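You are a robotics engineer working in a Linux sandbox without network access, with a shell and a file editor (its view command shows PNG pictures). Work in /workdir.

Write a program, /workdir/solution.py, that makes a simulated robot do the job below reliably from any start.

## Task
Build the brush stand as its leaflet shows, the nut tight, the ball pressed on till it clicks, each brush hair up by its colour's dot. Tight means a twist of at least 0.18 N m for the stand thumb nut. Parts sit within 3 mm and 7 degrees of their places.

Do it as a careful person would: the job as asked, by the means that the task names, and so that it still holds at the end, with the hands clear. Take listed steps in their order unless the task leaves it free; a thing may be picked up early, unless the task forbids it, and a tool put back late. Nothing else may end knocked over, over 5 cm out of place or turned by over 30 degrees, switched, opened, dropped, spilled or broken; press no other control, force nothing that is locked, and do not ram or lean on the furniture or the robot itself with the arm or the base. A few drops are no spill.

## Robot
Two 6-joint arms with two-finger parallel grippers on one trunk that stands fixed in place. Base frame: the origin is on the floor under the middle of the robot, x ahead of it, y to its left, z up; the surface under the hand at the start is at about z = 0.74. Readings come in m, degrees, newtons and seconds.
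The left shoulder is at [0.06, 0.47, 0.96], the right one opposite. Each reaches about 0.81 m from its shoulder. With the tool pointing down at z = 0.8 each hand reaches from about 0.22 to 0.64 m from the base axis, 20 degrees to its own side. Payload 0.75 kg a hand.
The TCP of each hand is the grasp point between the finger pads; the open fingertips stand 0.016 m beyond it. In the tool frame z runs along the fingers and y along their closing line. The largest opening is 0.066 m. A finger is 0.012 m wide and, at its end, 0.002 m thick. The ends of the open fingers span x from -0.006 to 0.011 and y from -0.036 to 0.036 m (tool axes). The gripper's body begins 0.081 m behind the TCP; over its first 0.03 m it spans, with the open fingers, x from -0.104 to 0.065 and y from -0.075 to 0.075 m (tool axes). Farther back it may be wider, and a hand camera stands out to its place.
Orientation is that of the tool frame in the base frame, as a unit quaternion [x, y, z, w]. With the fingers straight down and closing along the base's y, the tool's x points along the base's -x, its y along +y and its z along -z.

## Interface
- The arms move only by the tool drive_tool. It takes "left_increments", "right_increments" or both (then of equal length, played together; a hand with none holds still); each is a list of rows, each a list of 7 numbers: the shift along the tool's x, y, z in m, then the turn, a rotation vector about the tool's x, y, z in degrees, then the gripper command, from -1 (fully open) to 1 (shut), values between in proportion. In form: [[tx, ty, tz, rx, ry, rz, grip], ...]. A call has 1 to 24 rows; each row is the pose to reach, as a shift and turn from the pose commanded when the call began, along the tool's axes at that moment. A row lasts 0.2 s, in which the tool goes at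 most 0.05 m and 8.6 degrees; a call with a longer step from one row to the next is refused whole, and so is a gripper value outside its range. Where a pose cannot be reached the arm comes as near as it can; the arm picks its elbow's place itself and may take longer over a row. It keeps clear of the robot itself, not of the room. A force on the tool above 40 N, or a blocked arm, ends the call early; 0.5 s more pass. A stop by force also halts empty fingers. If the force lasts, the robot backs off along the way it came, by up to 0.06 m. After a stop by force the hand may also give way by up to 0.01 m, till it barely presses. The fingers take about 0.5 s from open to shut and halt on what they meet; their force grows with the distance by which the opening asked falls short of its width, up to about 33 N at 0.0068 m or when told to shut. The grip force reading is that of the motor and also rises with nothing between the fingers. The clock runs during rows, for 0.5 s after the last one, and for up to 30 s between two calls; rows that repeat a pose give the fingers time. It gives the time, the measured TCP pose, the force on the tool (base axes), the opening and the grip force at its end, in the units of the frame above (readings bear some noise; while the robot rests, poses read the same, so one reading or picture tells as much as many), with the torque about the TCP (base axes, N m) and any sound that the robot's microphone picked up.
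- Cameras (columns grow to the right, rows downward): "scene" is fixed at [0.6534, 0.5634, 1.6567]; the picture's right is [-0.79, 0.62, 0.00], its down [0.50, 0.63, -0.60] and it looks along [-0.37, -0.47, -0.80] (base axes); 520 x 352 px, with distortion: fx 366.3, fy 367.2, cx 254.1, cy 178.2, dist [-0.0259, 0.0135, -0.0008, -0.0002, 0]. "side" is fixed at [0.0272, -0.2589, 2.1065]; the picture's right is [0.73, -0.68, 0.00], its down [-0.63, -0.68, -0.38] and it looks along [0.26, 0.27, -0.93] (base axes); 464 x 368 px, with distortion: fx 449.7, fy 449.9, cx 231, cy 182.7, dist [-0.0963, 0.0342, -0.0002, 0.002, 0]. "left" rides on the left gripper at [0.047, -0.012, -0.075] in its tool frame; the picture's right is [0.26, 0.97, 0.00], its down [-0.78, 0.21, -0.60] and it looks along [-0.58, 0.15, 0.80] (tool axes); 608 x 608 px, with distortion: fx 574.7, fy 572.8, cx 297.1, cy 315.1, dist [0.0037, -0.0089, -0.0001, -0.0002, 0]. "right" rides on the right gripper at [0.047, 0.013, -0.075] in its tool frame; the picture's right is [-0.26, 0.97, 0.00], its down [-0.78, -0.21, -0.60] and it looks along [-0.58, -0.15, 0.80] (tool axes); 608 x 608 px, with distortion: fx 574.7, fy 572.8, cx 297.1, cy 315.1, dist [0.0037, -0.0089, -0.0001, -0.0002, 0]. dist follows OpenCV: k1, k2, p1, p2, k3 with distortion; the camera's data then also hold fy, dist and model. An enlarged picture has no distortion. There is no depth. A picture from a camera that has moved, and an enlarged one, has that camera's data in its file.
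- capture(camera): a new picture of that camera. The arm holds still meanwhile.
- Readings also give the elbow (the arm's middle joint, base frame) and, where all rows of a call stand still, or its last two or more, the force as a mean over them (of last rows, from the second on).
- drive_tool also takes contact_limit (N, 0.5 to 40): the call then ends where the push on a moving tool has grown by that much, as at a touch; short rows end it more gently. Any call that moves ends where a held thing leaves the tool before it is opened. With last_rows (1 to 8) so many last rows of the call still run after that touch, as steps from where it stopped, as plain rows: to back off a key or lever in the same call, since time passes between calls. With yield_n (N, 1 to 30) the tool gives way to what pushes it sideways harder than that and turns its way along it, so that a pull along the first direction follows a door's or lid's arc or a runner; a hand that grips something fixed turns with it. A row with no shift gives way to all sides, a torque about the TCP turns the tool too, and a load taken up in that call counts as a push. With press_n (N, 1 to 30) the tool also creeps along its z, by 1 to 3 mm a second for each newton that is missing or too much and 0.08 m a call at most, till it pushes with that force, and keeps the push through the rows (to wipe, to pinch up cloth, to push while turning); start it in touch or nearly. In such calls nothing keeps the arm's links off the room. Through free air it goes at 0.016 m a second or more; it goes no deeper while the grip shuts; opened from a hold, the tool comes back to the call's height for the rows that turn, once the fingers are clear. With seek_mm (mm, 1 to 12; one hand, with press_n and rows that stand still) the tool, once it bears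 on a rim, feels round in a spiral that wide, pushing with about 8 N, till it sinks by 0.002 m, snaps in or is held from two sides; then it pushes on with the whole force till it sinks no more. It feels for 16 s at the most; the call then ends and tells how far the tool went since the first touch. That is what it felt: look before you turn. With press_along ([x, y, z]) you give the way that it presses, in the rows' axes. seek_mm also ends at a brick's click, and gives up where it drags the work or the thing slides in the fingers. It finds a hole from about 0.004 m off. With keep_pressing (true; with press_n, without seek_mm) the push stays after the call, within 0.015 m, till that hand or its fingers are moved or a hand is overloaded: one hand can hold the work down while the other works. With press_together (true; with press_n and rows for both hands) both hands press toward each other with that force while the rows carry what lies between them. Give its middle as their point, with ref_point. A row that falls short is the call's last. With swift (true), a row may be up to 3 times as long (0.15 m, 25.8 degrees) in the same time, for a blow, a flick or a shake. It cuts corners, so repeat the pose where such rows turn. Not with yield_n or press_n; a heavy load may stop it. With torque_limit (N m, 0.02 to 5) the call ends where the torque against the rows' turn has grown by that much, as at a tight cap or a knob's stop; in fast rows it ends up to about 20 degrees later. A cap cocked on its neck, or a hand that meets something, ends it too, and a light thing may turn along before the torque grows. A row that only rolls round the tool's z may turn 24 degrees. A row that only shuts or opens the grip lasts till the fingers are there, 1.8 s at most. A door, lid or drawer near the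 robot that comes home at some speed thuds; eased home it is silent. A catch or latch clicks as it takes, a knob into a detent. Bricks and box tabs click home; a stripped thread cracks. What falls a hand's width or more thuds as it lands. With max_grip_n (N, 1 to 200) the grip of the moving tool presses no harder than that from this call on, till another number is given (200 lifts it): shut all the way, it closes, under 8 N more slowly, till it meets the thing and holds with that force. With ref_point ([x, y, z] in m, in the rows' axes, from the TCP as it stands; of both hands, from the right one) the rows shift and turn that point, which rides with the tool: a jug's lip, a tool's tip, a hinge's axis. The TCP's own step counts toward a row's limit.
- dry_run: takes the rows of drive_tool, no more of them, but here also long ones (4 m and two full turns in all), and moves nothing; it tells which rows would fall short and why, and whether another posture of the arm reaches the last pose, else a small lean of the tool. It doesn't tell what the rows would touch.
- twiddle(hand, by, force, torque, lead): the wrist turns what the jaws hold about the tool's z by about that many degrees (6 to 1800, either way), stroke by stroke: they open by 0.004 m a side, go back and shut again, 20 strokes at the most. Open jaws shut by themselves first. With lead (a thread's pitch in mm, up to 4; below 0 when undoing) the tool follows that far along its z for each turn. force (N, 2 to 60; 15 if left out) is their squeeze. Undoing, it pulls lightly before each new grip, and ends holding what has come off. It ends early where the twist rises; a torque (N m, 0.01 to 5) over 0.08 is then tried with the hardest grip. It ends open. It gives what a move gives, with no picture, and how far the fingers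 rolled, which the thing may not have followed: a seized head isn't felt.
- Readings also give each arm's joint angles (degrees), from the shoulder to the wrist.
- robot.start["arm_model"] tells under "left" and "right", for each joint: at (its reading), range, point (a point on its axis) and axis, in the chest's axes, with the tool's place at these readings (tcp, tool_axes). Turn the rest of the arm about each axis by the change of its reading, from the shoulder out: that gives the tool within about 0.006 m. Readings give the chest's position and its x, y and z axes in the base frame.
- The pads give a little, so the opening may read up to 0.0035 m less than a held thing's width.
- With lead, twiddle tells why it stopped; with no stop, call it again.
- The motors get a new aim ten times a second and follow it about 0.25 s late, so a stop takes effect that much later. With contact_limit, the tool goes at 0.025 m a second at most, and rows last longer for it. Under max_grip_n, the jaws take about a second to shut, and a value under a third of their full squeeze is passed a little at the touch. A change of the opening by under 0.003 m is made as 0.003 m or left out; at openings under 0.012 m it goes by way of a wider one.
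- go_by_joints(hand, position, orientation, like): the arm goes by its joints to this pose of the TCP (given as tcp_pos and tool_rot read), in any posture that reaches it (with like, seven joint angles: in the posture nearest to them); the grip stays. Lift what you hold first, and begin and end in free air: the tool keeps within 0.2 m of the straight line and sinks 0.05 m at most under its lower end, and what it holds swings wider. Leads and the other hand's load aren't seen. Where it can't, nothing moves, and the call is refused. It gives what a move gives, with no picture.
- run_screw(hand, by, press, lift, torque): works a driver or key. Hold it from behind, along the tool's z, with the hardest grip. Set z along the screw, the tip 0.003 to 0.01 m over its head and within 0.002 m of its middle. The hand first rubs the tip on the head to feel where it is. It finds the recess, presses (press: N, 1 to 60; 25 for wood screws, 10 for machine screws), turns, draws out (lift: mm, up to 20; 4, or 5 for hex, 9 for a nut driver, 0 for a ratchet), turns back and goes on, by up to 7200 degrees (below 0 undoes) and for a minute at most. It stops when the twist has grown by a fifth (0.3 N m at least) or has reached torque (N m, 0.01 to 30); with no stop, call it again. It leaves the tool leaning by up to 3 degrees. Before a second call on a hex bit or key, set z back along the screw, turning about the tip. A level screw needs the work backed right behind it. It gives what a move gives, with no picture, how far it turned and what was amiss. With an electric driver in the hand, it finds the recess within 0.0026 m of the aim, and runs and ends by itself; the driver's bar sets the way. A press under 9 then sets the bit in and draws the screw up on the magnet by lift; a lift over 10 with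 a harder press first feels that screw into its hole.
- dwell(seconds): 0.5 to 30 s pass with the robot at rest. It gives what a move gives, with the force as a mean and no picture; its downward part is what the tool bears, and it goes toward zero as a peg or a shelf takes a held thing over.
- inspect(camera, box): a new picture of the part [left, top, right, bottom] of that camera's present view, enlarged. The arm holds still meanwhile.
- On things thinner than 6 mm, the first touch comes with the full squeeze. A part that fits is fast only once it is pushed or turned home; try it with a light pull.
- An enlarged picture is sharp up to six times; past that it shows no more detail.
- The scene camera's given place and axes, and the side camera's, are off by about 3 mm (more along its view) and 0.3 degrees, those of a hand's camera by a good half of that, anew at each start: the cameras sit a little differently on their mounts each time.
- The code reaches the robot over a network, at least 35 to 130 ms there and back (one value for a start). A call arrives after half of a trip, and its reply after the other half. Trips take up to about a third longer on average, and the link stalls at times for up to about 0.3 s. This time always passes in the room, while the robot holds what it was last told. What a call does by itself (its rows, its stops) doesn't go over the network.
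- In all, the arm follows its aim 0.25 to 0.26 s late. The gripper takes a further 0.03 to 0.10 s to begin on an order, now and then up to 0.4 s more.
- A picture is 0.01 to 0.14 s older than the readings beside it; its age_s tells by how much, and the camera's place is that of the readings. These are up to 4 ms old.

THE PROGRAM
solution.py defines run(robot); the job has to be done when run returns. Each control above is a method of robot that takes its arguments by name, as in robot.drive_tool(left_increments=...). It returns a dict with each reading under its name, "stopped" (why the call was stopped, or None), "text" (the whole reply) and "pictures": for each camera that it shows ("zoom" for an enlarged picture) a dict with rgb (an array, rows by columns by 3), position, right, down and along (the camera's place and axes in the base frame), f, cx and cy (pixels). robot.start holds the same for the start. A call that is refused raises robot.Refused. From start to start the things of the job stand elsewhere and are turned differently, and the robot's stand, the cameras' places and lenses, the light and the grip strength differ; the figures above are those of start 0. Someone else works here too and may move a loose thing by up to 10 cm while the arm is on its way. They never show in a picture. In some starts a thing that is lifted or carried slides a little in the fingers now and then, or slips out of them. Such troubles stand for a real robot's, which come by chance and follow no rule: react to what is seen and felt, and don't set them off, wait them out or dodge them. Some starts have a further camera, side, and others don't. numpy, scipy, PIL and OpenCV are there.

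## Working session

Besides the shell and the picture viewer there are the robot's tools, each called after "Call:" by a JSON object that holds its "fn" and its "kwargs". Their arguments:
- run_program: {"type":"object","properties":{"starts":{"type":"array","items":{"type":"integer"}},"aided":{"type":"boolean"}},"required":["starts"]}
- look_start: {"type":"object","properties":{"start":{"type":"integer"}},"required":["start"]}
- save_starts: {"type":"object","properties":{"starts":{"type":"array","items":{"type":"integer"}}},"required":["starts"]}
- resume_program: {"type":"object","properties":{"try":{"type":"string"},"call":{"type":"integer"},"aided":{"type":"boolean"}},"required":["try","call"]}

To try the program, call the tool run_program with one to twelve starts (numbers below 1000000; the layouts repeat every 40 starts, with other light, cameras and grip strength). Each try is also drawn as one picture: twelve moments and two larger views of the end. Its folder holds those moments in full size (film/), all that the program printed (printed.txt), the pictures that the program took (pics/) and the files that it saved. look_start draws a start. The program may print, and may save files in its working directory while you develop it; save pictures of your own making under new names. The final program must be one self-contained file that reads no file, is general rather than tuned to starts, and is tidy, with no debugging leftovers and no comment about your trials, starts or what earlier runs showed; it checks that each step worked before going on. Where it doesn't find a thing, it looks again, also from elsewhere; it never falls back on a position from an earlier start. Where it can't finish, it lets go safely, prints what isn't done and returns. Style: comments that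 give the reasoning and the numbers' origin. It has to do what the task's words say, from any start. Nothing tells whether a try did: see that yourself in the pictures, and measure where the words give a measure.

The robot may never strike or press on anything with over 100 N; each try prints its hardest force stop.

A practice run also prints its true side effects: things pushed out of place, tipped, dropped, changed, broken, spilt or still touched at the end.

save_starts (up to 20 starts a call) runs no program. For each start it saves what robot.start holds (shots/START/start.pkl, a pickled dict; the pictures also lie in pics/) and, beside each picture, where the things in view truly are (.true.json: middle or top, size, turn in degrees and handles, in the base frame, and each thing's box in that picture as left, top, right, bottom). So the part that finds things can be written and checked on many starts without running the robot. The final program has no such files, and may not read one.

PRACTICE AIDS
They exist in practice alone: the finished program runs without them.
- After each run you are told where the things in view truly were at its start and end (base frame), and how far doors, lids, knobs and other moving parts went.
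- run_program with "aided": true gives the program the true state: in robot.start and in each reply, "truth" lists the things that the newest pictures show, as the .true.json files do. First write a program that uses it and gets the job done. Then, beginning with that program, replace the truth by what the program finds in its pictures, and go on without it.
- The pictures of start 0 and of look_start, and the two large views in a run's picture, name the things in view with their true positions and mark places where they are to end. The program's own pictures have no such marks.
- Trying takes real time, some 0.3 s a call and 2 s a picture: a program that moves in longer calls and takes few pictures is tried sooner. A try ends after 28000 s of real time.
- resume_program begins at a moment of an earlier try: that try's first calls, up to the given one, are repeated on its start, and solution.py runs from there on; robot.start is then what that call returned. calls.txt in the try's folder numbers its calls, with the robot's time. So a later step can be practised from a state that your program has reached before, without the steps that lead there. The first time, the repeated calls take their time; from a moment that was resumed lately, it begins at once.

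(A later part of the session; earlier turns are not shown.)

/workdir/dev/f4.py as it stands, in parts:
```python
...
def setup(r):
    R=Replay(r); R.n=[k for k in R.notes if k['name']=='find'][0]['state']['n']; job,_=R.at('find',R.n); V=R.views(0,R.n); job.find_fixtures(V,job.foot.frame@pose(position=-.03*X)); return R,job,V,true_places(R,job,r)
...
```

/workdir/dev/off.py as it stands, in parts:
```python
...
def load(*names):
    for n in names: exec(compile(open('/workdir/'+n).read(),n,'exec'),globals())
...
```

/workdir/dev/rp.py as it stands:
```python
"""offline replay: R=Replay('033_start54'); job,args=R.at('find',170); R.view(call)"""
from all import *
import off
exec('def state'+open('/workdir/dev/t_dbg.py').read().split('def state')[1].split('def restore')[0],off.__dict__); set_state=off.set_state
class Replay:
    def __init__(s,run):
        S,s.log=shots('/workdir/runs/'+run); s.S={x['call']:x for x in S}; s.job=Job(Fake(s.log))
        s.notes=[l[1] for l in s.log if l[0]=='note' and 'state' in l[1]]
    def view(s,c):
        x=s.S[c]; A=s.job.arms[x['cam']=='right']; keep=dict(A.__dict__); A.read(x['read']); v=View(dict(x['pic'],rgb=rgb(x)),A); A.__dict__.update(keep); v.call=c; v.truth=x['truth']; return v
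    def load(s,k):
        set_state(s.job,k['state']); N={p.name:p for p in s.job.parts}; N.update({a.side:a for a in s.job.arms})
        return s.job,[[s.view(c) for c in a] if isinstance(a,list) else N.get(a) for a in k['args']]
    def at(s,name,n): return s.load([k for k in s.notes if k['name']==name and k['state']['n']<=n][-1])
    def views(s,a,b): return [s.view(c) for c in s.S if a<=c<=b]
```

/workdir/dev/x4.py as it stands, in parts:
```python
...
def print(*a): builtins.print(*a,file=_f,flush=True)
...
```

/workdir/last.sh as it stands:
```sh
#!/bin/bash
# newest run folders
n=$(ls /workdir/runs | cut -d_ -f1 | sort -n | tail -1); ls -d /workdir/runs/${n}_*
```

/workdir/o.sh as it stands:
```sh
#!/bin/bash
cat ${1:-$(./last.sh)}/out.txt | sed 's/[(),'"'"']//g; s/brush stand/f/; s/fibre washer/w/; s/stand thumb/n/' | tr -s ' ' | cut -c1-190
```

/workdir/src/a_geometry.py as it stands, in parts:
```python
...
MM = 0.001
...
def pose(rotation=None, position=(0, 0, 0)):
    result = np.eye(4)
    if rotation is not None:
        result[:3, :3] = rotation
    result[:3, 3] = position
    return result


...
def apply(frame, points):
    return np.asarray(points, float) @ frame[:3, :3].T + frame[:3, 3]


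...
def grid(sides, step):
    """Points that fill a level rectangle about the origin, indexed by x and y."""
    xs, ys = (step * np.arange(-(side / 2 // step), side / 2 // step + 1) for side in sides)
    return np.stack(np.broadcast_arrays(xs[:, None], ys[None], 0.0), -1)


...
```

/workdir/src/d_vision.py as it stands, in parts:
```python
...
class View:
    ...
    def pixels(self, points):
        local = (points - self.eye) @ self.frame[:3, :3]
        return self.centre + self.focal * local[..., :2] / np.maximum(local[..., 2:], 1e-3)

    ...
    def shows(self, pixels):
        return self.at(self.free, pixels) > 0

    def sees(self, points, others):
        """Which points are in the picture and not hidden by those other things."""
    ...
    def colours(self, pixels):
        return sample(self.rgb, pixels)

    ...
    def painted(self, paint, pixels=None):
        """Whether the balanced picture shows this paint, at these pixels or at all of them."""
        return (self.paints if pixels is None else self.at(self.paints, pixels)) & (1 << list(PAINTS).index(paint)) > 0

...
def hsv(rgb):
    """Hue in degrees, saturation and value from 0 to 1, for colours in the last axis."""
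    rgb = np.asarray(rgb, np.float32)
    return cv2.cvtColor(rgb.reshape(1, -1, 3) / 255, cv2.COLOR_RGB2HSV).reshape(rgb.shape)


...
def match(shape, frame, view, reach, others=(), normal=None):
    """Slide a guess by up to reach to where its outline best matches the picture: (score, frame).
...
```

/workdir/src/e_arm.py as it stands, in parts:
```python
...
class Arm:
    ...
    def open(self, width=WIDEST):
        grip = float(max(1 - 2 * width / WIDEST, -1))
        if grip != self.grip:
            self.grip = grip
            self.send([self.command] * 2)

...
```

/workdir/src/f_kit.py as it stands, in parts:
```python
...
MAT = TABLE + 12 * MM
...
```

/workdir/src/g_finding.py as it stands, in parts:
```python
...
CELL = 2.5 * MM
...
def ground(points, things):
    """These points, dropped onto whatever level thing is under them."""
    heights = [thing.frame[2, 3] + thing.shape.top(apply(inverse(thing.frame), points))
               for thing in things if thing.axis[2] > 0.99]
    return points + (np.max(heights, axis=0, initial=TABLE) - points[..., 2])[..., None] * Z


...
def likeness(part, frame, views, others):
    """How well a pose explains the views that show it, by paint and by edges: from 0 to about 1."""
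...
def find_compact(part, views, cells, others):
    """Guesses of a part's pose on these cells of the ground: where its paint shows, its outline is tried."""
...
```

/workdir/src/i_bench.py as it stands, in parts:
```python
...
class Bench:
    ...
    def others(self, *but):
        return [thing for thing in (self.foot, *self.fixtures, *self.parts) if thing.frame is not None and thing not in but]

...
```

View /tmp/m.png

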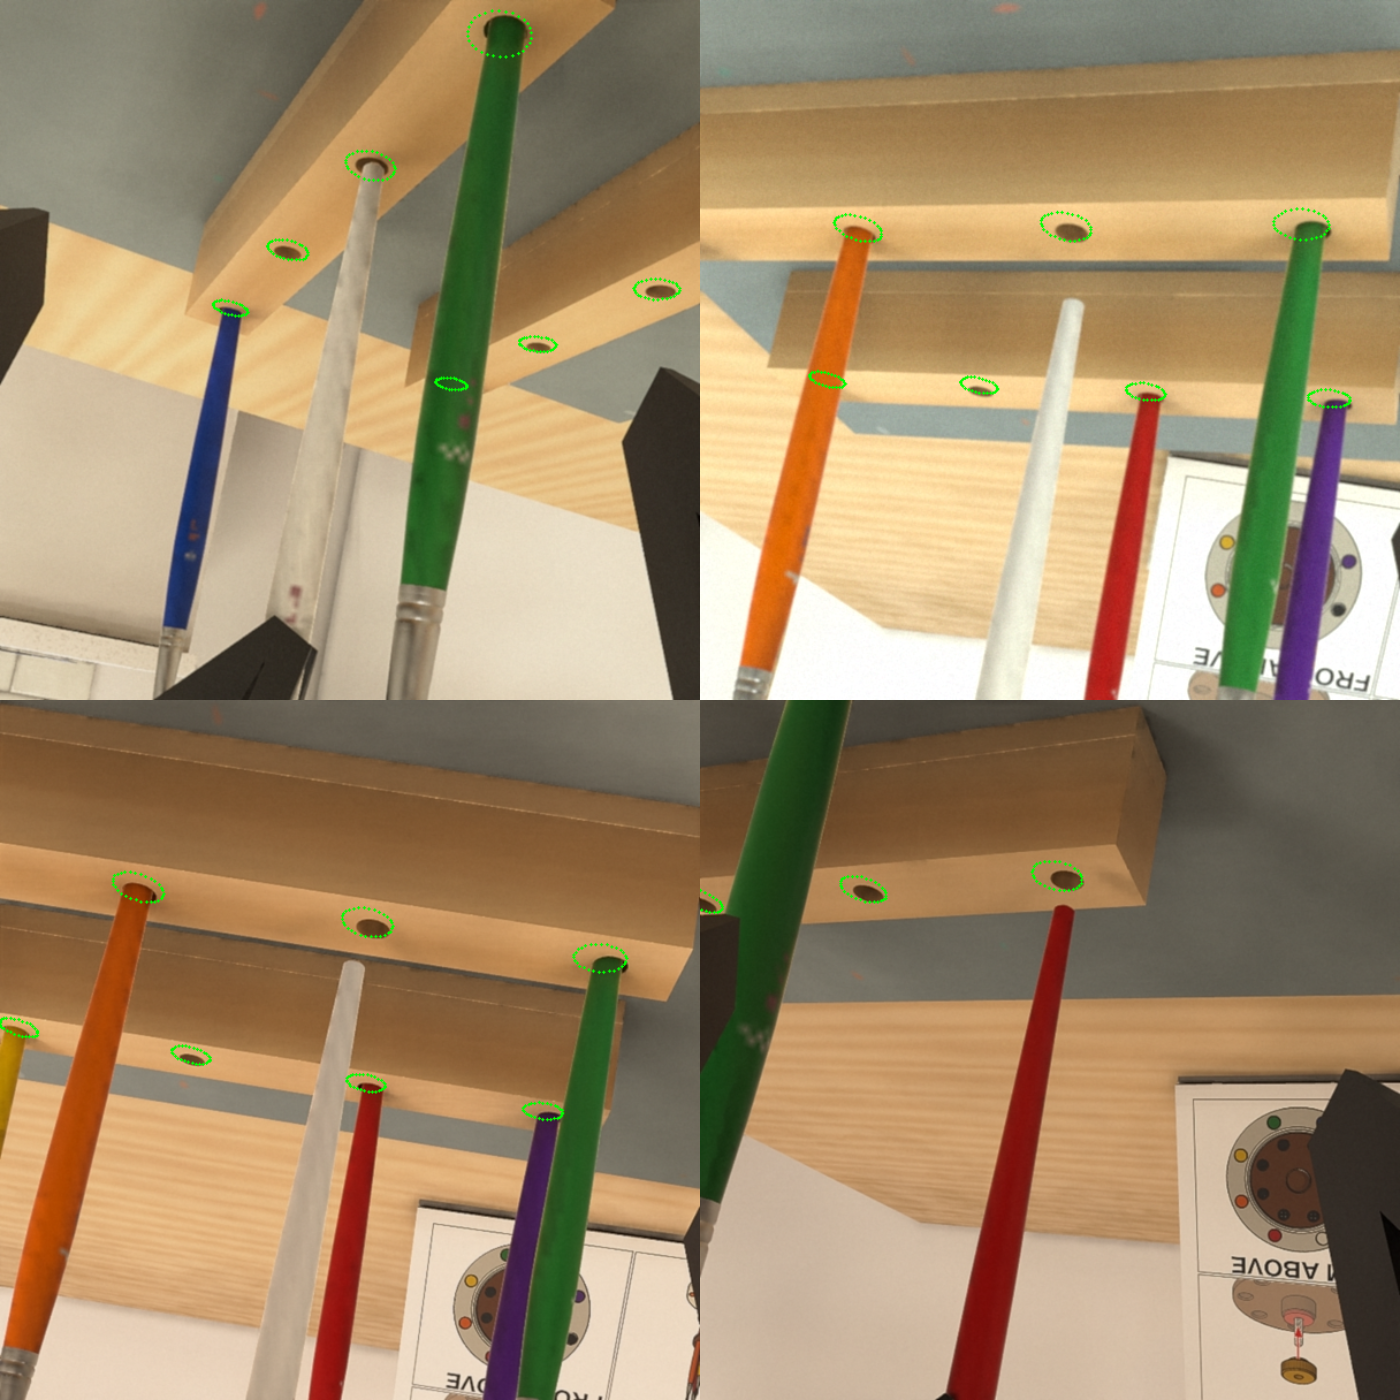

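```bash
cd /workdir && cat > r.sh <<'E'
#!/bin/bash
./o.sh runs/$1 | awk -F'[][]' -v a=$2 -v b=$3 '($2>=a&&$2<=b)' | grep -v wiggle | cut -c1-${4:-120}
E
chmod +x r.sh; ./r.sh 045_start94 1048 1100; echo; ./r.sh 045_start111 60 260 | grep -vE "measure|watch|home_in|stand "; ./r.sh 045_start111 1150 1240| grep -vE "measure|watch|home_in|stand "; cat > /tmp/j.py <<'E'
import pickle,sys,numpy as np
log=pickle.load(open('/workdir/runs/%s/log.pkl'%sys.argv[1],'rb'))
for l in log:
    if int(sys.argv[2])<=l[2].get('call',-1)<=int(sys.argv[3]):
        s=sys.argv[4]; print(l[2]['call'],l[0],len(l[1].get(s+'_increments',[])),l[2].get(s+'_joint angles'),l[2].get(s+'_tcp_pos'),l[2].get(s+'_wrist_force'),l[2].get(s+'_grip_width'),l[2].get('heard') or '',np.round(l[1].get('like',[])), l[2]['text'][:200] if len(sys.argv)>5 else '')
E
cp /tmp/j.py dev/j.py; python dev/j.py 045_start85 1629 1631 left; python dev/j.py 045_start94 1056 1058 left;  python dev/j.py 045_start111 71 73 right t
```

```text
[1053] measure 0.92/71 err [-0.1 -0.4 1.7] lean 2/T178 h -45.2
[1056] measure 0.96/146 err [0.5 -1.6 1.3] lean 2/T178 h -45.7
[1058] TROUBLE in pick : the left arm cant go straight there [0.88 0.96]
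[1067] watch 1.00/115 SLID [ 2.2 1. -5.5] [-0. 1.3 0.2] err [0.5 1.0 1.7] lean 3/T177
[1079] home_in 6 [ 0.4 0.7 -1.6]
[1081] watch 0.99/125 [ 0.8 -1. 1.2] [-0. -0.6 -0.4] err [-0.4 0.5 0.5] lean 1/T179
[1087] home_in 3 [0.5 0.3 1.2]
[1089] watch 0.98/127 [ 0.7 -0.3 -0.1] [-0. 0. -0.1] err [-0.0 0.9 0.0] lean 2/T178

[73] TROUBLE in travel : the right arm did not get there []
[75] DONE recover
[150] FIND cpu 30 missing [ball] []
[150] survey [513.56 145.36]
[150] PLAN LAST RESORT long sleeve left askew 0.16 strain 6.0 crowd 3.2 cpu 15
[157] confirm long sleeve True 0.55 err [-0.0 0.3 0.6] lean 90/T90 cpu 2
[157] PLAN LAST RESORT long sleeve left askew 0.04 strain 4.3 crowd 2.9 cpu 10
[157] PLAN long sleeve left slant 25 strain 0.3 0.0 crowd 0.0 0.0 cpu 0
[168] picked 21.9 [21.0]
[175] lower True 1 calls -0.5 [-88.1 77.2]
[178] PLAN guide disc left slant 25 strain 0.2 0.0 crowd 0.0 0.1 cpu 0
[178] PLAN washer left slant 10 strain 0.1 0.0 crowd 0.0 1.5 cpu 5
[178] PLAN thumb nut left slant 18 strain 0.2 0.0 crowd 0.0 0.0 cpu 0
[187] confirm drip dish True 0.73 err [-1.4 -0.8 0.1] lean 0 yaw -1.6/T0-1 cpu 2
[187] PLAN drip dish left slant 50 strain 0.4 0.3 crowd 0.0 0.0 cpu 0
[199] picked 23.8 [20.8]
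[233] lower True 19 calls -0.1 [0.3 0.1]
[236] DONE fit drip dish
[244] confirm short sleeve True 0.89 err [-0.3 -0.5 0.4] lean 35/T35 cpu 2
[244] PLAN short sleeve left slant 48 strain 0.3 0.4 crowd 0.0 0.0 cpu 0
[254] picked 21.8 [21.0]
[1150] FIND cpu 2 missing [ball] [ball None]
[1157] confirm ball False 0.48 lean 45 at [1 0 129] cpu 3
[1195] FIND cpu 7 missing [] []
[1195] DONE take_stock
[1202] confirm ball True 0.70 lean 0 at [-159 -120 11] cpu 3
[1202] PLAN ball left slant 10 strain 0.0 0.0 crowd 0.0 0.0 cpu 0
[1211] picked 22.4 [21.2]
[1232] lower True 2 calls -1.0 [ 0.5 -0.3]
[1235] DONE fit ball
1629 drive_tool 0 [18.3, 64.3, 0.0, 25.5, -99.9, -91.7, 91.1] [0.5589, 0.0981, 1.0031] [-20.2, 6.6, 0.1] 0.009  [] 
1630 capture 0 None None None None  [] 
1631 inspect 0 None None None None  [] 
1056 capture 0 None None None None  [] 
1057 drive_tool 6 [47.9, 67.8, 0.0, 41.1, -16.9, -3.3, 15.3] [0.5776, -0.1084, 0.8665] [-4.5, 19.2, 7.9] 0.024  [] 
1058 drive_tool 4 [47.9, 67.8, 0.0, 41.1, -16.7, -3.3, 15.1] [0.5778, -0.1083, 0.8666] [-1.5, 10.9, 5.0] 0.0085  [] 
71 drive_tool 7 [49.6, 3.0, 0.0, 83.3, 3.2, 111.7, 7.3] [0.2548, -0.2251, 1.0861] [9.1, 9.5, 5.6] 0.066  [] time_s: 98.9
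left_tcp_pos: [0.2656, 0.4674, 1.0832]
left_tool_rot: [-0.003, 1.0, -0.004, 0.006]
left_wrist_force: [6.8, -0.9, 5.2]
left_mean force: [7.02, -0.31, 5.23]
left_moment: [-0.05, 0.21, 0.03]
72 capture 0 None None None None  [] taken
73 drive_tool 9 [34.9, 33.0, 0.0, 38.3, 2.9, 125.2, 6.7] [0.4169, -0.2113, 1.0839] [-17.1, -11.7, -9.2] 0.066  [] time_s: 101.0
left_tcp_pos: [0.2656, 0.4674, 1.0832]
left_tool_rot: [-0.003, 1.0, -0.004, 0.006]
left_wrist_force: [6.8, -1.3, 5.4]
left_moment: [-0.05, 0.16, 0.04]
left_grip_width: 0.066
left_finger_
```

```bash
cd /workdir && python - <<'E'
import pickle
log=pickle.load(open('/workdir/runs/045_start111/log.pkl','rb'))
print([l[2]['text'][-330:] for l in log if l[2].get('call')==73]); print(log[0][2]['arm_model']['right']['range'])
E
./r.sh 045_start94 1040 1050 | grep PLAN; cat dev/f4.py; sed -n '/^CELL\|^def ground/,$p' src/g_finding.py
```

```text
[", 1.1791]\nright hand out of reach, approached as far as the arm can: row 7 (row 7: joint 5 at its end (1 is at the shoulder); short by 0.003 m and 1.0 degrees)\nright joints allow a turn about the tool's z of: [160.0, -180.0]\nchest position: [-0.0001, 0.0001, 0.9601]\nchest axes: [[1.0, 0.0, 0.0], [0.0, 1.0, 0.0], [0.0, 0.0, 1.0]]"]
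[[-175.0, 175.0], [-104.0, 70.0], [0.0, 0.0], [2.0, 178.0], [-175.0, 175.0], [-105.0, 126.0], [-175.0, 175.0]]
[1046] PLAN purple brush left slant 78 strain 9.9 0.2 crowd 4.5 0.1 cpu 1
"""ranked candidates of the small parts in the surveys"""
from rp import *
import re,resource
if 'BV' in os.environ: PAINTS['black']=PAINTS['black'][:5]+(float(os.environ['BV']),)
def true_places(R,job,r):
    T={}
    for nm,k,x in R.log:
        if x.get('call',99)<=65:
            for t in x.get('truth') or (): T.setdefault(t['name'],np.array(t['centre']))
    o=(job.foot.frame[:3,3]-T['brush stand foot'])*(1,1,0); P={p.name:[c+o for n,c in T.items() if p.name.replace(' brush','-handled') in n] for p in job.parts}; P={n:c[0] for n,c in P.items() if c}
    txt=open('/workdir/runs/%s/out.txt'%r).read()
    if m:=re.search(r'confirm ball True.* at (\[.*\])',txt): P['ball']=job.foot.frame[:3,3]+np.array(eval(m[1]))*MM
    return P
def setup(r):
    R=Replay(r); R.n=[k for k in R.notes if k['name']=='find'][0]['state']['n']; job,_=R.at('find',R.n); V=R.views(0,R.n); job.find_fixtures(V,job.foot.frame@pose(position=-.03*X)); return R,job,V,true_places(R,job,r)
if __name__=='__main__':
  for r in sys.argv[1:]:
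    R,job,V,P=setup(r); after=[k for k in R.notes if k['state']['parts'][0]['frame'] is not None][0]['state']['parts']
    for p,s in zip(job.parts,after): p.frame=s['frame'] if p.keyed or p.slender else None
    O=job.others(); cells=ground(apply(job.board,.03*X)+grid((.54,1.2),CELL),O); out=[]
    for p in job.stack:
        if p.name in P:
            O=job.others(p); cells=ground(cells,O)
            C=sorted([(likeness(p,f,V,O),apply(f,p.shape.middle)) for f in find_compact(p,V,cells,O)],key=first,reverse=True)
            t=P.get(p.name,0*Z); good=[s for s,c in C if norm(c-t)<.012]; bad=[(s,c) for s,c in C if norm(c-t)>=.012]
            g=max(good,default=0); b=max(bad,key=first,default=(0,0*Z))
            out.append('%s %.2f/%.2f'%(p.name[:2],g,b[0])+(' !!%s'%((b[1]-job.foot.frame[:3,3])*1e3).round().astype(int) if g<b[0]+.1 or g<.45 else ''))
    print(r,*out,flush=True)
CELL = 2.5 * MM


def find_dots(view):
    """The coloured dots that show on white ground: (place on the foot, pixel)."""
    least = view.rgb.min(2)
    ground = cv2.morphologyEx(least, cv2.MORPH_CLOSE, np.ones((51, 51)))
    spots = ((least < 0.68 * ground) & (view.free > 0)).astype(np.uint8)
    dots = []
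    for outline in cv2.findContours(spots, cv2.RETR_LIST, cv2.CHAIN_APPROX_NONE)[0]:
        if len(outline) < 16:
            continue
        centre, sides, _ = cv2.fitEllipse(outline)
        size = max(sides) / view.scale(view.at_height(centre, MAT + 14 * MM))
        if not 9 * MM < size < 18 * MM or cv2.contourArea(outline) < 0.92 * math.pi * sides[0] * sides[1] / 4:
            continue
        white = np.median(view.colours(centre + 1.4 * (outline[:, 0] - centre)), axis=0)
        hue, saturation, _ = hsv(255 * view.colours(np.array(centre)) / np.maximum(white, 1))
        if hsv(white)[1] < 0.42:
            index = 1 if saturation < 0.25 else min(range(2, 8), key=lambda k: abs(wrap(hue - PAINTS[COLOURS[k]][0], 360)))
            dots.append((station(index, 65 * MM, 14 * MM), centre))
    return dots


def find_foot(shape, view):
    """A fit of the foot in one view, begun from its dots; or None."""
    dots = find_dots(view)
    if len(dots) < 4:
        return None
    places, pixels = (np.array(column) for column in zip(*dots))
    seen = view.at_height(pixels, MAT + 14 * MM)
    guesses = []
    for a, b in itertools.combinations(range(len(dots)), 2):
        rotation = about_z(heading(seen[a] - seen[b]) - heading(places[a] - places[b]))
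        frame = pose(rotation, (seen[a] + seen[b] - rotation @ (places[a] + places[b])) / 2)
        guesses.append((frame, np.linalg.norm(apply(frame, places) - seen, axis=1) < 14 * MM))
    frame, good = max(guesses, key=lambda guess: guess[1].sum())
    if good.sum() < 4:
        return None
    doubt = np.array([0.03] * 3 + [3 * DEG] * 3)

    def misfit(step):
        return np.r_[(view.pixels(apply(nudged(frame, step * doubt), places[good])) - pixels[good]).ravel(), step]

    fit = Fit(shape, nudged(frame, least_squares(misfit, np.zeros(6)).x * doubt), [view], doubt, pivot=0 * Z, reach=4)
    return fit if fit.support > 0.55 else None


class Sighting:
    """The foot as one picture shows it, for calibrating that picture's arm."""

    def __init__(self, view, fit):
        self.view, self.frame = view, fit.frame
        self.from_camera = inverse(view.frame) @ fit.frame
        lever = np.eye(6)
        lever[:3, 3:] = np.cross(np.eye(3), fit.frame[:3, 3] - view.eye).T
        # Readings are steady to 0.1 mm and about a milliradian.
        noise = lever @ np.diag([0.12 * MM] * 3 + [0.0007] * 3) ** 2 @ lever.T
        self.weight = np.linalg.inv(np.linalg.cholesky(fit.covariance + noise))

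    def misfit(self, foot):
        arm = self.view.arm
        seen = arm.corrected(self.view.reported, self.view.joints) @ arm.true_mount @ self.from_camera
        return self.weight @ difference(seen, foot)


def calibrate(arms, sightings):
    """Set the arms' errors so that all sightings agree on one level foot: (its pose, each one's misfit)."""
    def foot(values):
        return pose(about_z(values[2]), (values[0], values[1], MAT))

    def misfit(values):
        for arm, errors in zip(arms, values[3:].reshape(len(arms), -1)):
            arm.set_errors(errors * ERROR_SIZES)
        return np.concatenate([values[3:]] + [sighting.misfit(foot(values)) for sighting in sightings])

    last = sightings[-1].frame
    guess = np.concatenate([last[:2, 3], [heading(last[:, 0])]] + [arm.errors / ERROR_SIZES for arm in arms])
    values = least_squares(misfit, guess, method="lm", xtol=1e-4).x
    return foot(values), np.linalg.norm(misfit(values)[len(values) - 3:].reshape(-1, 6), axis=1)


def votes(views, paint, points):
    """In what share of the views that show them these points have that paint."""
    shown, painted = np.zeros((2, *points.shape[:-1]), np.float32)
    for view in views:
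        pixels = view.pixels(points)
        shown += (here := view.shows(pixels))
        painted[here] += view.painted(paint, pixels[here])
    return painted / (shown + 0.3)


def find_patch(views, paint, cells, pattern, yaws):
    """The level pose in which a pattern (weights for points about its origin) best matches the paint."""
    shares, patch = votes(views, paint, cells), grid((0.7, 1.0), CELL)
    found = []
    for yaw in yaws:
        scores = cv2.filter2D(shares, -1, np.float32(pattern(patch @ about_z(yaw))), borderType=cv2.BORDER_CONSTANT)
        found.append((scores.max(), pose(about_z(yaw), cells.reshape(-1, 3)[scores.argmax()])))
    return max(found, key=first)[1]


def find_board(views, guess):
    """The middle of the board's top: a grey rectangle with wood all round it."""
    def pattern(points):
        beyond = (abs(points[..., :2]) - np.divide(BOARD_SIDES, 2)).max(-1)
        return np.clip(-beyond / CELL, -1, 1) * (abs(beyond) < 0.02)

    return find_patch(views, "grey", guess[:3, 3] + grid((0.6, 1.1), CELL), pattern,
                      heading(guess[:, 0]) + np.arange(-20, 20, 0.5) * DEG)


def find_leaflet(views, board):
    """The leaflet's face, from its lower edge: the line behind the board where the table turns white."""
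    def pattern(points):
        beyond = np.maximum(-points[..., 0], abs(points[..., 1]) - LEAFLET_SIDES[1] / 2)
        return np.clip(-beyond / CELL, -1, 1) * (abs(beyond) < 0.02) * (points[..., 0] < 0.03)

    cells = apply(board, (0.31, 0, TABLE - MAT)) + grid((0.3, 1.1), CELL)
    edge = find_patch(views, "white", cells, pattern, np.arange(-40, 40) * DEG)
    return Thing("leaflet", Block((*LEAFLET_SIDES, 0.02)),
                 edge @ pose(about_y(LEAFLET_LEAN - math.pi / 2)) @ pose(position=(LEAFLET_SIDES[0] / 2, 0, -0.01)))


def ground(points, things):
    """These points, dropped onto whatever level thing is under them."""
    heights = [thing.frame[2, 3] + thing.shape.top(apply(inverse(thing.frame), points))
               for thing in things if thing.axis[2] > 0.99]
    return points + (np.max(heights, axis=0, initial=TABLE) - points[..., 2])[..., None] * Z


def taken_up(points, things):
    """Which points lie in or within 2 mm of one of the things."""
    near = np.zeros(points.shape[:-1], bool)
    for thing in things:
        near |= thing.shape.distance(apply(inverse(thing.frame), points)) < 2 * MM
    return near


def clash(a, b):
    """Whether two things can't both be where they are: one lies mostly in the other, or reaches 5 mm into it.

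    A brush may do the latter, for the shapes lack the holes that it stands in.
    """
    for one, other in ((a, b), (b, a)):
        if isinstance(one.shape, Turned):
            distances = other.shape.distance(apply(inverse(other.frame) @ one.frame, one.shape.skin))
            if (one.paint == other.paint and np.median(distances) < 3 * MM
                    or distances.min() < -5 * MM and not (a.slender or b.slender)):
                return True
    return False


def clearest(views, points, others):
    """The views in the order of how fully and from how near they show these points."""
    return sorted(views, key=lambda view: norm(view.eye - points[0]) - view.sees(points, others).mean())


def centred(shape, rotation, middle):
    return pose(rotation, middle - rotation @ shape.middle)


def resting(shape, rotation, spot):
    """The pose of a shape so turned that lies with its middle over this spot."""
    frame = centred(shape, rotation, spot)
    return shifted(frame, (spot[2] - apply(frame, shape.skin)[:, 2].min()) * Z)


def rest_turns(part, step):
    """The ways in which a part may be turned when at rest."""
    for lean in part.rests:
        span = 90 if part.keyed else 1 if lean % math.pi == 0 else 180 if part.reversible and lean > 1 else 360
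        for azimuth in range(0, span, step):
            yield about_z(azimuth * DEG) @ about_y(lean)


def likeness(part, frame, views, others):
    """How well a pose explains the views that show it, by paint and by edges: from 0 to about 1."""
    scores = []
    for view in clearest(views, apply(frame, part.coat[::len(part.coat) // 20]), others)[:8]:
        hull = cv2.convexHull(np.float32(view.pixels(apply(frame, part.coat))), returnPoints=False)[:, 0]
        rim = around(part.coat[hull], 60)[0]
        core = rim * Z if part.slender else part.shape.middle
        seen = view.sees(apply(frame, core + 0.7 * (rim - core)), others)
        if seen.mean() > (0.25 if part.slender else 0.6):
            inner, outer, outside = (view.painted(part.paint, view.pixels(apply(frame, core + share * (rim - core))))
                                     [seen].mean() for share in (0.5, 0.8, 1.8 if part.slender else 1.3))
            edges = 2 * match(part.shape, frame, view, 2 * MM, others)[0]
            scores.append(edges * (0.3 + 0.35 * (inner + outer)) * (1 - 0.5 * outside))
    # Nothing hangs in the air, nor does one half of a leaning brush. From afar, heights are good to about 5 mm.
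    skin, along = apply(frame, part.shape.skin), part.shape.skin[:, 2]
    heights = (skin - ground(skin, others))[:, 2]
    halves = (along < 0.11, along > 0.08) if part.slender and frame[2, 2] < 0.9 else [...]
    aloft = max(max(heights[half].min() for half in halves) - 5 * MM, 0)
    return sum(scores) / (len(scores) + 0.4) / (1 + aloft / (5 * MM))


def aligned(part, frame, view, reach, others):
    """A guess slid to match one view: along the ground or, if that is seen edge on, across the line of sight."""
    steep = unit(apply(frame, part.shape.middle) - view.eye)[2] < -0.3 and not part.slender
    shift = (match(part.shape, frame, view, reach, others, Z if steep else None)[1] - frame)[:3, 3]
    # A brush's sides tell nothing about a shift along it.
    return shifted(frame, shift - part.slender * (shift @ frame[:3, 2]) * frame[:3, 2])


def matched(shape, guess, views, reach, others):
    """How well a guess can be slid to match each view by itself, in all, and the shift that each takes."""
    scores, frames = zip(*(match(shape, guess, view, reach, others) for view in views))
    return sum(scores), [(frame - guess)[:3, 3] for frame in frames]


def find_compact(part, views, cells, others):
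    """Guesses of a part's pose on these cells of the ground: where its paint shows, its outline is tried."""
    def tries(spot, view, step):
        return sorted((match(shape, resting(shape, rotation, spot), view, 0.8 * shape.size, others, Z)
                       for rotation in rest_turns(part, 360 if shape.smooth else step)), key=first, reverse=True)

    shape, spots = part.shape, []
    shares = votes(views, part.paint, cells + shape.middle) * (cells[..., 0] > TABLE_EDGE)
    shares[taken_up(cells, [thing for thing in others if thing.paint == part.paint])] *= 0.3
    # A patch counts for less where its paint goes on all round it.
    size = 2 * round(0.7 * shape.radius / CELL) + 1
    density = cv2.blur(shares, (size, size)) - 0.7 * cv2.blur(shares, (3 * size, 3 * size))
    # The discs and the dish are coloured like the table and the leaflet, so for them paint tells less.
    while (best := density.max()) > 0.15 and len(spots) < (120 if part.keyed else 30):
        row, column = divmod(int(density.argmax()), density.shape[1])
        cv2.circle(density, (column, row), round(shape.size / CELL), 0, -1)
        spot = cells[row, column]
        clear = clearest(views, circle(spot + shape.middle, 1.5 * shape.radius, 8)[0], others)
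        spots.append((tries(spot, clear[0], 45)[0][0] * (best + (1 if part.keyed else 0.2)), spot, clear))
    for _, spot, clear in sorted(spots, key=first, reverse=True)[:6]:
        for _, guess in tries(spot, clear[0], 15)[:2]:
            yield Fit(shape, guess, [view for view in clear if view.arm is clear[0].arm][:3],
                      [6 * MM] * 3 + [8 * DEG] * 3, others).frame


def streak_ends(paint, views):
    """Pairs of points between which a rod of this paint may run.

    A streak in a view spans a plane, which cuts the ground or another such plane in a line.
    """
    streaks = []
    for view in views:
        for outline in cv2.findContours(view.painted(paint) * view.free, cv2.RETR_LIST, cv2.CHAIN_APPROX_SIMPLE)[0]:
            centre, (width, length), angle = cv2.minAreaRect(outline)
            if width > length:
                width, length, angle = length, width, angle + 90
            if length > max(25, 2.5 * width) and width > 4:
                ends = view.rays(centre + np.outer((-0.5, 0.5), length * level((angle + 90) * DEG)[:2]))
                streaks.append([view.eye, unit(np.cross(*ends)), *ends])
    streaks = np.reshape(streaks, (-1, 4, 3))
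    eyes, normals, rays = streaks[:, 0], streaks[:, 1], streaks[:, 2:]
    a, b = np.nonzero(abs(normals @ normals.T) < 0.97)
    ranges = ((eyes[b] - eyes[a]) * normals[b]).sum(1)[:, None] / ((rays[a] * normals[b, None]).sum(2) + 1e-9)
    ends = (eyes[a, None] + ranges[..., None] * rays[a])[((0.05 < ranges) & (ranges < 0.8)).all(1)]
    ends = np.vstack([ends, *(eyes[:, None] + rays * (floor + 5 * MM - eyes[:, None, 2:]) / np.minimum(rays[..., 2:], -1e-3)
                              for floor in (TABLE, MAT))])
    return np.vstack([ends, ends[:, ::-1]])


def slid_along(part, frame, views, others):
    """A brush's pose on the same line, slid and perhaps turned end for end.

    The handle has to cover the paint, and the ferrule what goes on from there unlike the plain ground.
    """
    along, handle = np.arange(-100, 240) * MM, part.coat[:, 2].max()
    painted, striped = np.zeros((2, len(along)))
    for view in views:
        points = apply(aligned(part, frame, view, 4 * MM, others), np.outer(along, Z))
        aside = np.cross(frame[:3, 2], unit(points - view.eye))
        strip = view.pixels(points + np.multiply.outer(np.arange(-7, 8) * MM, unit(aside)))
        weights = view.sees(points, others) * (aside ** 2).sum(1)
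        painted += weights * (view.painted(part.paint, strip[6:9]).mean(0) - 0.4)
        striped += weights * (np.minimum(view.colours(strip).std(0).mean(1) / 25, 1) - 0.5)

    def score(way):
        heights = way[1] * (along - way[0])
        return painted @ ((0 <= heights) & (heights < handle)) + 0.5 * striped @ ((handle <= heights) & (heights < 0.18)) - abs(way[0])

    tip, sense = max(itertools.product(along, (1, -1)), key=score)
    return frame @ pose(np.diag([sense, 1, sense]), tip * Z)


def find_slender(part, views, holes, others):
    """Guesses of a brush's pose: standing in one of the holes, or with its ferrule at the end of a streak."""
    length = part.coat[:, 2].max()
    ends = np.vstack([holes[:, None] + (0 * Z, length * Z), streak_ends(part.paint, views)])
    axes = unit(ends[:, 1] - ends[:, 0])
    tips = ends[:, 1] - length * axes
    points = tips[:, None] + np.linspace(0.25, 0.97, 10)[:, None] * length * axes[:, None]
    scores = np.zeros(len(tips))
    for view in views:
        aside = 9 * MM * unit(np.cross(axes[:, None], points - view.eye))
        on, left, right = (view.painted(part.paint, view.pixels(points + sense * aside)) for sense in (0, -1, 1))
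        scores += (view.shows(view.pixels(points)) * np.where(on, ~(left | right), -0.2)).sum(1)
    scores[(points[..., 2].min(1) < TABLE - 5 * MM) | (taken_up(points, others).mean(1) > 0.5)] = 0
    for among in (len(holes), None, None, None):
        if scores[best := scores[:among].argmax()] > 0:
            scores[np.linalg.norm(points - points[best], axis=2).max(1) < 8 * MM] = 0
            clear = clearest(views, points[best], others)[:8]
            axis, tip = slid_along(part, pose(swing(Z, axes[best]), tips[best]), clear, others)[:3, 2:].T
            misses = np.linalg.norm(np.cross(holes - tip, axis), axis=1)
            if abs(axis[2]) > 0.99 and misses.min() < 10 * MM:
                axis = axis * np.sign(axis[2])
                tip = tip + axis * ((holes[misses.argmin()] - tip) @ axis)
            yield Fit(part.shape, pose(swing(Z, axis), tip), clear, [2 * MM] * 3 + [2 * DEG] * 3, others, reach=4).frame


def find_parts(parts, views, cells, holes, others):
    """Give those of the parts that the views show their poses: the surest first, and no two in one place.

    Each also gets all its fair guesses, best first, to be looked at closely.
    """
    cells, candidates = ground(cells, others), []
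    for part in parts:
        frames = find_slender(part, views, holes, others) if part.slender else find_compact(part, views, cells, others)
        # Level edges and seams can pass for a lying brush, but hardly anything for a standing one.
        candidates += [(likeness(part, frame, views, others) * (0.6 if part.slender and frame[2, 2] < 0.9 else 1), part, frame)
                       for frame in frames]
        part.guesses = []
    for score, part, frame in sorted(candidates, key=first, reverse=True):
        found = Thing(part.name, part.shape, frame, paint=part.paint)
        known = [thing for thing in (*others, *parts) if thing.frame is not None and thing is not part]
        if score > 0.2 and not any(clash(found, thing) for thing in known):
            part.guesses.append(frame)
            if score > 0.4 and part.frame is None:
                part.frame, part.doubtful = frame, not (part.slender and frame[2, 2] > 0.99)


def find_hole(shape, middle, views, others):
    """The ball's turn as told by its hole, a dark spot in a lighter ring; None if no view shows that."""
    turns = np.array([about_z(azimuth) @ about_y(lean) for lean in np.arange(0, 181, 4) * DEG
                      for azimuth in np.linspace(0, 2 * math.pi, 1 + int(90 * math.sin(lean)), endpoint=False)])
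    face = np.array([circle(1.2 * MM * Z, 1.8 * MM, 12)[0], circle(0 * Z, 5.6 * MM, 12)[0]]) - shape.middle
    contrast = np.zeros(len(turns))
    for view, slip in zip(views, matched(shape, pose(position=middle - shape.middle), views, 14 * MM, others)[1]):
        points = middle + slip + np.einsum("nij,rkj->rnki", turns, face)
        spot, ring = view.colours(view.pixels(points)).sum(-1)
        facing = (turns[..., 2] * unit(points[0, :, 0] - view.eye)).sum(1) * view.sees(points[0, :, 0], others)
        # The hole is under half as bright as the face round it, while shading alone takes off up to a fifth.
        contrast += np.clip(3 * facing - 0.3, 0, 1) * (0.8 - spot.mean(1) / (np.percentile(ring, 20, axis=1) + 1))
    return turns[contrast.argmax()] if contrast.max() > 0.2 else None


def examine(part, guess, views, others):
    """A part's pose from enlarged views of where it is guessed to be. Every way of resting is tried."""
    def fitted(frame, slips, lean):
        return Fit(shape, frame, views, [10 * MM] * 3 + [lean, lean, 5 * DEG], others, reach=7, slips=slips)

    def leaning(frame, reach=14 * MM):
        return fitted(frame, matched(shape, frame, views, reach, others)[1], 10 * DEG)

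    def merit(fit):
        return fit.hits - 0.4 * fit.count - fit.slip ** 2

    shape = part.shape
    if part.slender:
        for _ in range(2):
            # One that stands upright is at the bottom of its hole.
            guess = guess if guess[2, 2] > 0.99 else slid_along(part, guess, views, others)
            guess = fitted(guess, [(aligned(part, guess, view, 12 * MM, others) - guess)[:3, 3] for view in views], 5 * DEG).frame
        return guess
    middle = apply(guess, shape.middle)
    if shape.smooth and (rotation := find_hole(shape, middle, views, others)) is not None:
        best = leaning(centred(shape, rotation, middle))
    else:
        frames = [centred(shape, rotation, middle) for rotation in rest_turns(part, 15)]
        tries = sorted(((*matched(shape, frame, views, 14 * MM, others), frame) for frame in frames), key=first, reverse=True)
        best = max((fitted(frame, slips, 1e-4) for _, slips, frame in tries[:16]), key=merit)
        # It may also lean on something. A ring of eight holes leaves such a disc's turn unsure by 45 degrees.
        odd = max(leaning(best.frame), leaning(guess), key=merit)
        odd = max(odd, leaning(odd.frame @ pose(about_z(45 * DEG)), 3 * MM), key=merit)
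        best = odd if merit(odd) > merit(best) + 0.15 * best.count else best
    seated = resting(shape, best.frame[:3, :3], ground(apply(best.frame, shape.middle), others))
    return seated if abs(seated - best.frame)[2, 3] < 2.5 * MM else best.frame
```

```bash
cd /workdir && cat > /tmp/b1.py <<'E'
from f4 import *
R,job,V,P=setup('045_start111'); t=P['ball']; p=job.ball
after=[k for k in R.notes if k['state']['parts'][0]['frame'] is not None][0]['state']['parts']
for q,s in zip(job.parts,after): q.frame=s['frame']
ims=[]; O=job.others(p); f=pose(position=(*t[:2],MAT)); print(t, ground(t,O))
W=[v for v in V if v.call>75]
for v in V:
    u=v.pixels(t)
    if (u>0).all() and (u<608).all():
        im=v.rgb.copy(); m=(v.painted('brown')*255).astype(np.uint8)[...,None].repeat(3,2)
        c=[cv2.resize(cv2.getRectSubPix(x,(80,80),tuple(map(float,u))),(160,160)) for x in(im,m)]; ims.append(np.vstack(c)); print(v.call,v.arm.side,u.round(),v.shows(u),v.sees(t[None],O),'%.2f'%match(p.shape,f,v,2*MM,O)[0],hsv(v.colours(u)*v.arm.gains).round(2))
cv2.imwrite('/tmp/m.png',np.hstack(ims[-9:])[...,::-1])
print(likeness(p,f,W,O))
cells=ground(apply(job.board,.03*X)+grid((.54,1.2),CELL),O)
for f in find_compact(p,W,cells,O): print(((apply(f,p.shape.middle)-t)*1e3).round(),'%.2f'%likeness(p,f,W,O))
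E
./py /tmp/b1.py
```

```text
[0.3546 0.0254 0.763 ] [0.3546 0.0254 0.752 ]
8 left [55. 76.] True [ True] 0.58 [21.17  0.32  0.34]
10 left [183. 381.] True [ True] 0.78 [20.66  0.37  0.29]
24 left [195. 362.] True [ True] 0.74 [19.41  0.28  0.42]
26 left [ 32. 134.] False [False] 0.76 [19.26  0.26  0.34]
50 right [579.  56.] True [ True] 0.59 [21.46  0.43  0.5 ]
60 right [203. 199.] True [ True] 0.60 [18.2   0.24  0.48]
62 right [365.  25.] True [ True] 0.58 [22.44  0.31  0.41]
68 right [514. 131.] True [ True] 0.72 [16.15  0.32  0.45]
70 right [346. 336.] True [ True] 0.66 [19.39  0.33  0.47]
72 right [523. 411.] True [ True] 0.66 [20.86  0.3   0.47]
80 left [166.  11.] True [ True] 0.76 [18.75  0.27  0.45]
82 left [ 48. 281.] False [False] 0.00 [33.79  0.18  0.2 ]
84 left [136. 368.] True [ True] 0.75 [22.9   0.34  0.35]
86 left [191. 392.] True [ True] 0.72 [19.57  0.32  0.29]
98 left [195. 358.] True [ True] 0.72 [18.85  0.19  0.5 ]
100 left [ 37. 129.] True [ True] 0.74 [17.52  0.24  0.36]
121 right [600.  95.] True [ True] 0.66 [21.56  0.41  0.42]
133 right [209. 195.] True [ True] 0.63 [22.52  0.27  0.48]
135 right [364.  24.] True [ True] 0.57 [18.76  0.34  0.43]
141 right [510. 134.] False [False] 0.73 [20.75  0.31  0.46]
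143 right [344. 333.] True [ True] 0.64 [21.18  0.32  0.46]
145 right [520. 412.] True [ True] 0.67 [19.2   0.34  0.46]
1.2602742419714243
[ 1.  1. -5.] 1.10
[ 1.  2. -7.] 0.96
[ 99. 510.   6.] 0.62
[101. 514.  -4.] 0.37
[-42. 225.  -1.] 0.13
[-42. 226.  -1.] 0.13
[101. 519. -13.] 0.23
[ 99. 518. -10.] 0.26
[227. 314.  -4.] 0.32
[213. 318.  -2.] 0.30
[-124.  142.  -25.] 0.23
[-124.  151.  -16.] 0.22
```

View /tmp/m.png

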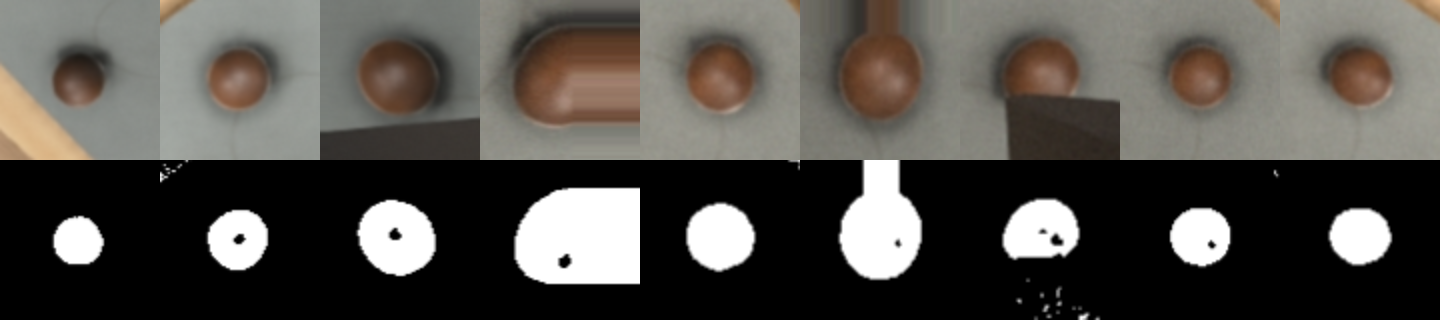

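```bash
cd /workdir && ./r.sh 045_start86 110 275 | cut -c1-112; ./r.sh 045_start86 276 1065 | grep -E "locate_stand|DONE|TROUBLE|PLAN" | cut -c1-80;  ./r.sh 045_start86 1020 1062;  python dev/j.py 045_start86 1034 1060 left | grep drive | cut -d']' -f2-
```

```text
[117] confirm drip dish True 0.76 err [-8.8 -7.6 0.5] lean 0 yaw -1.4/T0-2 cpu 2
[117] PLAN drip dish left slant 50 strain 0.4 0.4 crowd 0.0 0.0 cpu 0
[123] measure 0.80/281 err [-8.8 -7.8 0.4] lean 0 yaw -2.3/T0-2 h -13.6
[126] measure 0.78/485 err [-8.7 -7.6 0.3] lean 0 yaw -2.3/T0-2 h -13.7
[129] picked 23.7 [33.2]
[130] STOPPED drive_tool stopped in row 5 left hand: the held thing left the tool; the commanded pose is now the
[130] TROUBLE in travel : stopped in row 5 left hand: the held thing left the tool; the commanded pose is now th
[134] DONE recover
[155] confirm drip dish True 0.77 err [-7.8 -7.0 0.2] lean 0 yaw -3.1/T0-3 cpu 4
[155] PLAN drip dish left slant 50 strain 0.5 0.3 crowd 0.0 0.0 cpu 0
[160] measure 0.75/283 err [-7.0 -6.8 -0.2] lean 0 yaw -3.3/T0-3 h -14.2
[163] measure 0.72/488 err [-7.2 -6.7 -0.0] lean 0 yaw -3.4/T0-3 h -14.0
[166] picked 23.7 [32.7]
[168] watch 0.70/126 SLID [-0.1 -0.1 -0.1] [0.2 0.2 0.1] err [-7.8 -7.5 0.2] lean 0 yaw -1.9/T0-1
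[168] stand 0.00/0 [0. 0. 0.]
[176] home_in 4 [-0.6 0.2 -0.4]
[177] watch 0.70/127 SLID [-0.4 0. 0.1] [ 0.1 -0.2 0.2] err [-7.1 -7.1 0.7] lean 0 yaw -2.1/T0-1
[177] stand 0.00/0 [0. 0. 0.]
[184] lower False 7 calls 132.2 [ 1.7 -2.1]
[186] watch 0.73/124 [ 0.1 -0.2 0.3] [ 0.2 0.2 -0.1] err [-7.1 -6.8 0.1] lean 0 yaw -2.6/T0-2
[186] stand 0.00/0 [0. 0. 0.]
[194] home_in 4 [0. 0.4 1.1]
[195] watch 0.70/124 [0.3 0.3 0. ] [0.1 0.1 0.2] err [-7.2 -7.1 -0.3] lean 0 yaw -1.9/T0-1
[195] stand 0.00/0 [0. 0. 0.]
[202] lower False 7 calls 131.8 [ 1.7 -2.7]
[204] watch 0.69/125 SLID [-0.2 -0.3 -0. ] [0.2 0.1 0. ] err [-7.9 -6.9 -0.1] lean 0 yaw -2.3/T0-2
[204] stand 0.00/0 [0. 0. 0.]
[224] home_in 10 [-1.2 -0. -2.1]
[225] watch 0.75/147 SLID [ 4.7 -0.7 2.2] [0.4 0.2 0.3] err [-6.7 -7.0 0.1] lean 0 yaw -2.4/T0-3
[225] stand 0.00/0 [0. 0. 0.]
[232] lower False 7 calls 129.1 [5.1 0.1]
[233] TROUBLE in place : the drip dish sticks on its way down []
[239] watch 0.78/150 SLID [ 1.9 1. -2.9] [ 0. 15. -0.2] err [-7.3 -8.1 0.5] lean 15 yaw 37.1/T1536
[239] TROUBLE in hover : the drip dish has swivelled in the fingers [0.78 0.77 0.16]
[242] watch 0.76/149 [-0.2 -0.2 0.1] [-0. -0.1 0. ] err [-7.5 -8.3 0.8] lean 0 yaw 39.1/T038
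[244] home_in 1 [-0.1 -1. 0.3]
[245] watch 0.82/147 [-0.1 -0.1 0.1] [-0. -0.1 -0. ] err [-7.1 -7.6 0.8] lean 0 yaw 39.1/T038
[246] lower True 1 calls 0.3 [-98.6 138.7]
[249] measure 0.75/282 err [-8.1 -7.0 0.5] lean 0 yaw 35.9/T038 h -13.5
[252] DONE recover
[293] DONE take_stock
[302] locate_stand 0.84 [514.96 97.46]
[310] PLAN drip dish left slant 50 strain 0.4 0.4 crowd 0.0 0.0 cpu 0
[353] DONE fit drip dish
[362] PLAN short sleeve left slant 48 strain 0.4 0.4 crowd 0.0 0.0 cpu 0
[403] DONE fit short sleeve
[412] PLAN socket disc left slant 32 strain 0.3 0.1 crowd 0.0 0.0 cpu 0
[450] DONE fit socket disc
[458] PLAN long sleeve left slant 25 strain 0.0 0.0 crowd 0.0 0.0 cpu 0
[494] DONE fit long sleeve
[502] PLAN guide disc left slant 25 strain 0.2 0.0 crowd 0.0 0.0 cpu 0
[531] DONE fit guide disc
[540] PLAN washer left slant 18 strain 0.1 0.0 crowd 0.0 0.1 cpu 0
[575] DONE fit washer
[583] PLAN thumb nut left slant 18 strain 0.0 0.0 crowd 0.0 0.1 cpu 0
[607] DONE fit thumb nut
[615] DONE fit thumb nut
[920] DONE tighten
[930] locate_stand 0.71 [514.39 97.44]
[965] locate_stand 0.70 [514.52 97.57]
[996] locate_stand 0.56 [514.5 97.5]
[996] DONE true_up
[1006] PLAN ball left slant 26 strain 0.3 0.0 crowd 0.1 0.0 cpu 0
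[1031] DONE fit ball
[1048] TROUBLE in press_ball : the ball does not click [0.72 0.77]
[1050] DONE recover
[1060] DONE press_ball
[1021] watch 0.93/57 [-0.6 0.3 -0.1] [-0.2 -0.8 0.5] lean 1 at [-2 1 179]
[1021] stand 0.74/255 [-0.1 0.2 -0.3]
[1025] home_in 2 [ 0.1 -0.2 1. ]
[1026] watch 0.94/56 [-0.1 -0.5 0.1] [0. 0.4 0.5] lean 0 at [0 0 158]
[1026] stand 0.71/304 [-0.5 0.1 -0.3]
[1028] lower True 2 calls -0.1 [-0.1 -0.4]
[1031] measure 0.91/94 lean 0 at [-1 0 149] h 2.0
[1031] DONE fit ball
[1048] measure 0.77/73 lean 0 at [-1 1 149] h 2.0
[1048] TROUBLE in press_ball : the ball does not click [0.72 0.77]
[1050] DONE recover
[1060] measure 0.92/71 lean 0 at [-1 0 149] h 2.2
[1060] DONE press_ball
 [0.5184, 0.0998, 0.9421] [-13.4, 10.9, -3.0] 0.0  [] 
 [0.5177, 0.1002, 0.9351] [-0.4, -0.5, 4.4] 0.0  [] 
 [0.5192, 0.1004, 0.9287] [1.5, -1.9, 5.5] 0.0  [] 
 [0.5197, 0.1007, 0.9278] [-3.0, 2.6, 6.2] 0.0  [] 
 [0.5198, 0.1007, 0.9277] [-2.2, 0.9, 8.5] 0.0  [] 
 [0.5207, 0.1029, 0.9266] [-0.8, -0.2, 9.6] 0.0  [] 
 [0.5209, 0.1029, 0.9265] [6.8, -4.2, 18.0] 0.0  [] 
 [0.5208, 0.1031, 0.9265] [-6.5, 5.7, 17.4] 0.0  [] 
 [0.5207, 0.1032, 0.9266] [-7.9, 6.3, 19.0] 0.0  [] 
 [0.5212, 0.1029, 0.9266] [-12.5, 11.0, 21.9] 0.0  [] 
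 [0.5216, 0.1028, 0.9266] [-3.3, 2.6, 28.4] 0.0  [] 
 [0.5198, 0.1034, 0.9394] [4.0, -2.2, -6.1] 0.0  [] 
 [0.5205, 0.1023, 0.9433] [14.7, -13.1, 0.3] 0.0381  [] 
 [0.5082, 0.1101, 0.9824] [3.0, -2.4, -5.4] 0.0381  [] 
 [0.5154, 0.1038, 0.9396] [1.6, -0.6, 4.1] 0.0381  [] 
 [0.519, 0.1013, 0.9411] [-12.8, 10.3, -2.2] 0.0381  [] 
 [0.519, 0.1013, 0.9411] [-8.6, 6.9, -0.1] 0.0  [] 
 [0.5178, 0.1012, 0.9349] [1.1, -0.7, 4.8] 0.0  [] 
 [0.5187, 0.1001, 0.9294] [0.0, -0.6, 2.8] 0.0  [] 
 [0.5175, 0.0978, 0.9264] [5.6, -4.2, 7.2] 0.0 snap [] 
 [0.5181, 0.0982, 0.9397] [2.6, -2.6, -5.6] 0.0  [] 
 [0.5186, 0.0989, 0.941] [8.9, -8.3, -2.9] 0.0381  [] 
 [0.5079, 0.1085, 0.9831] [5.9, -5.6, -4.4] 0.0381  [] 
```

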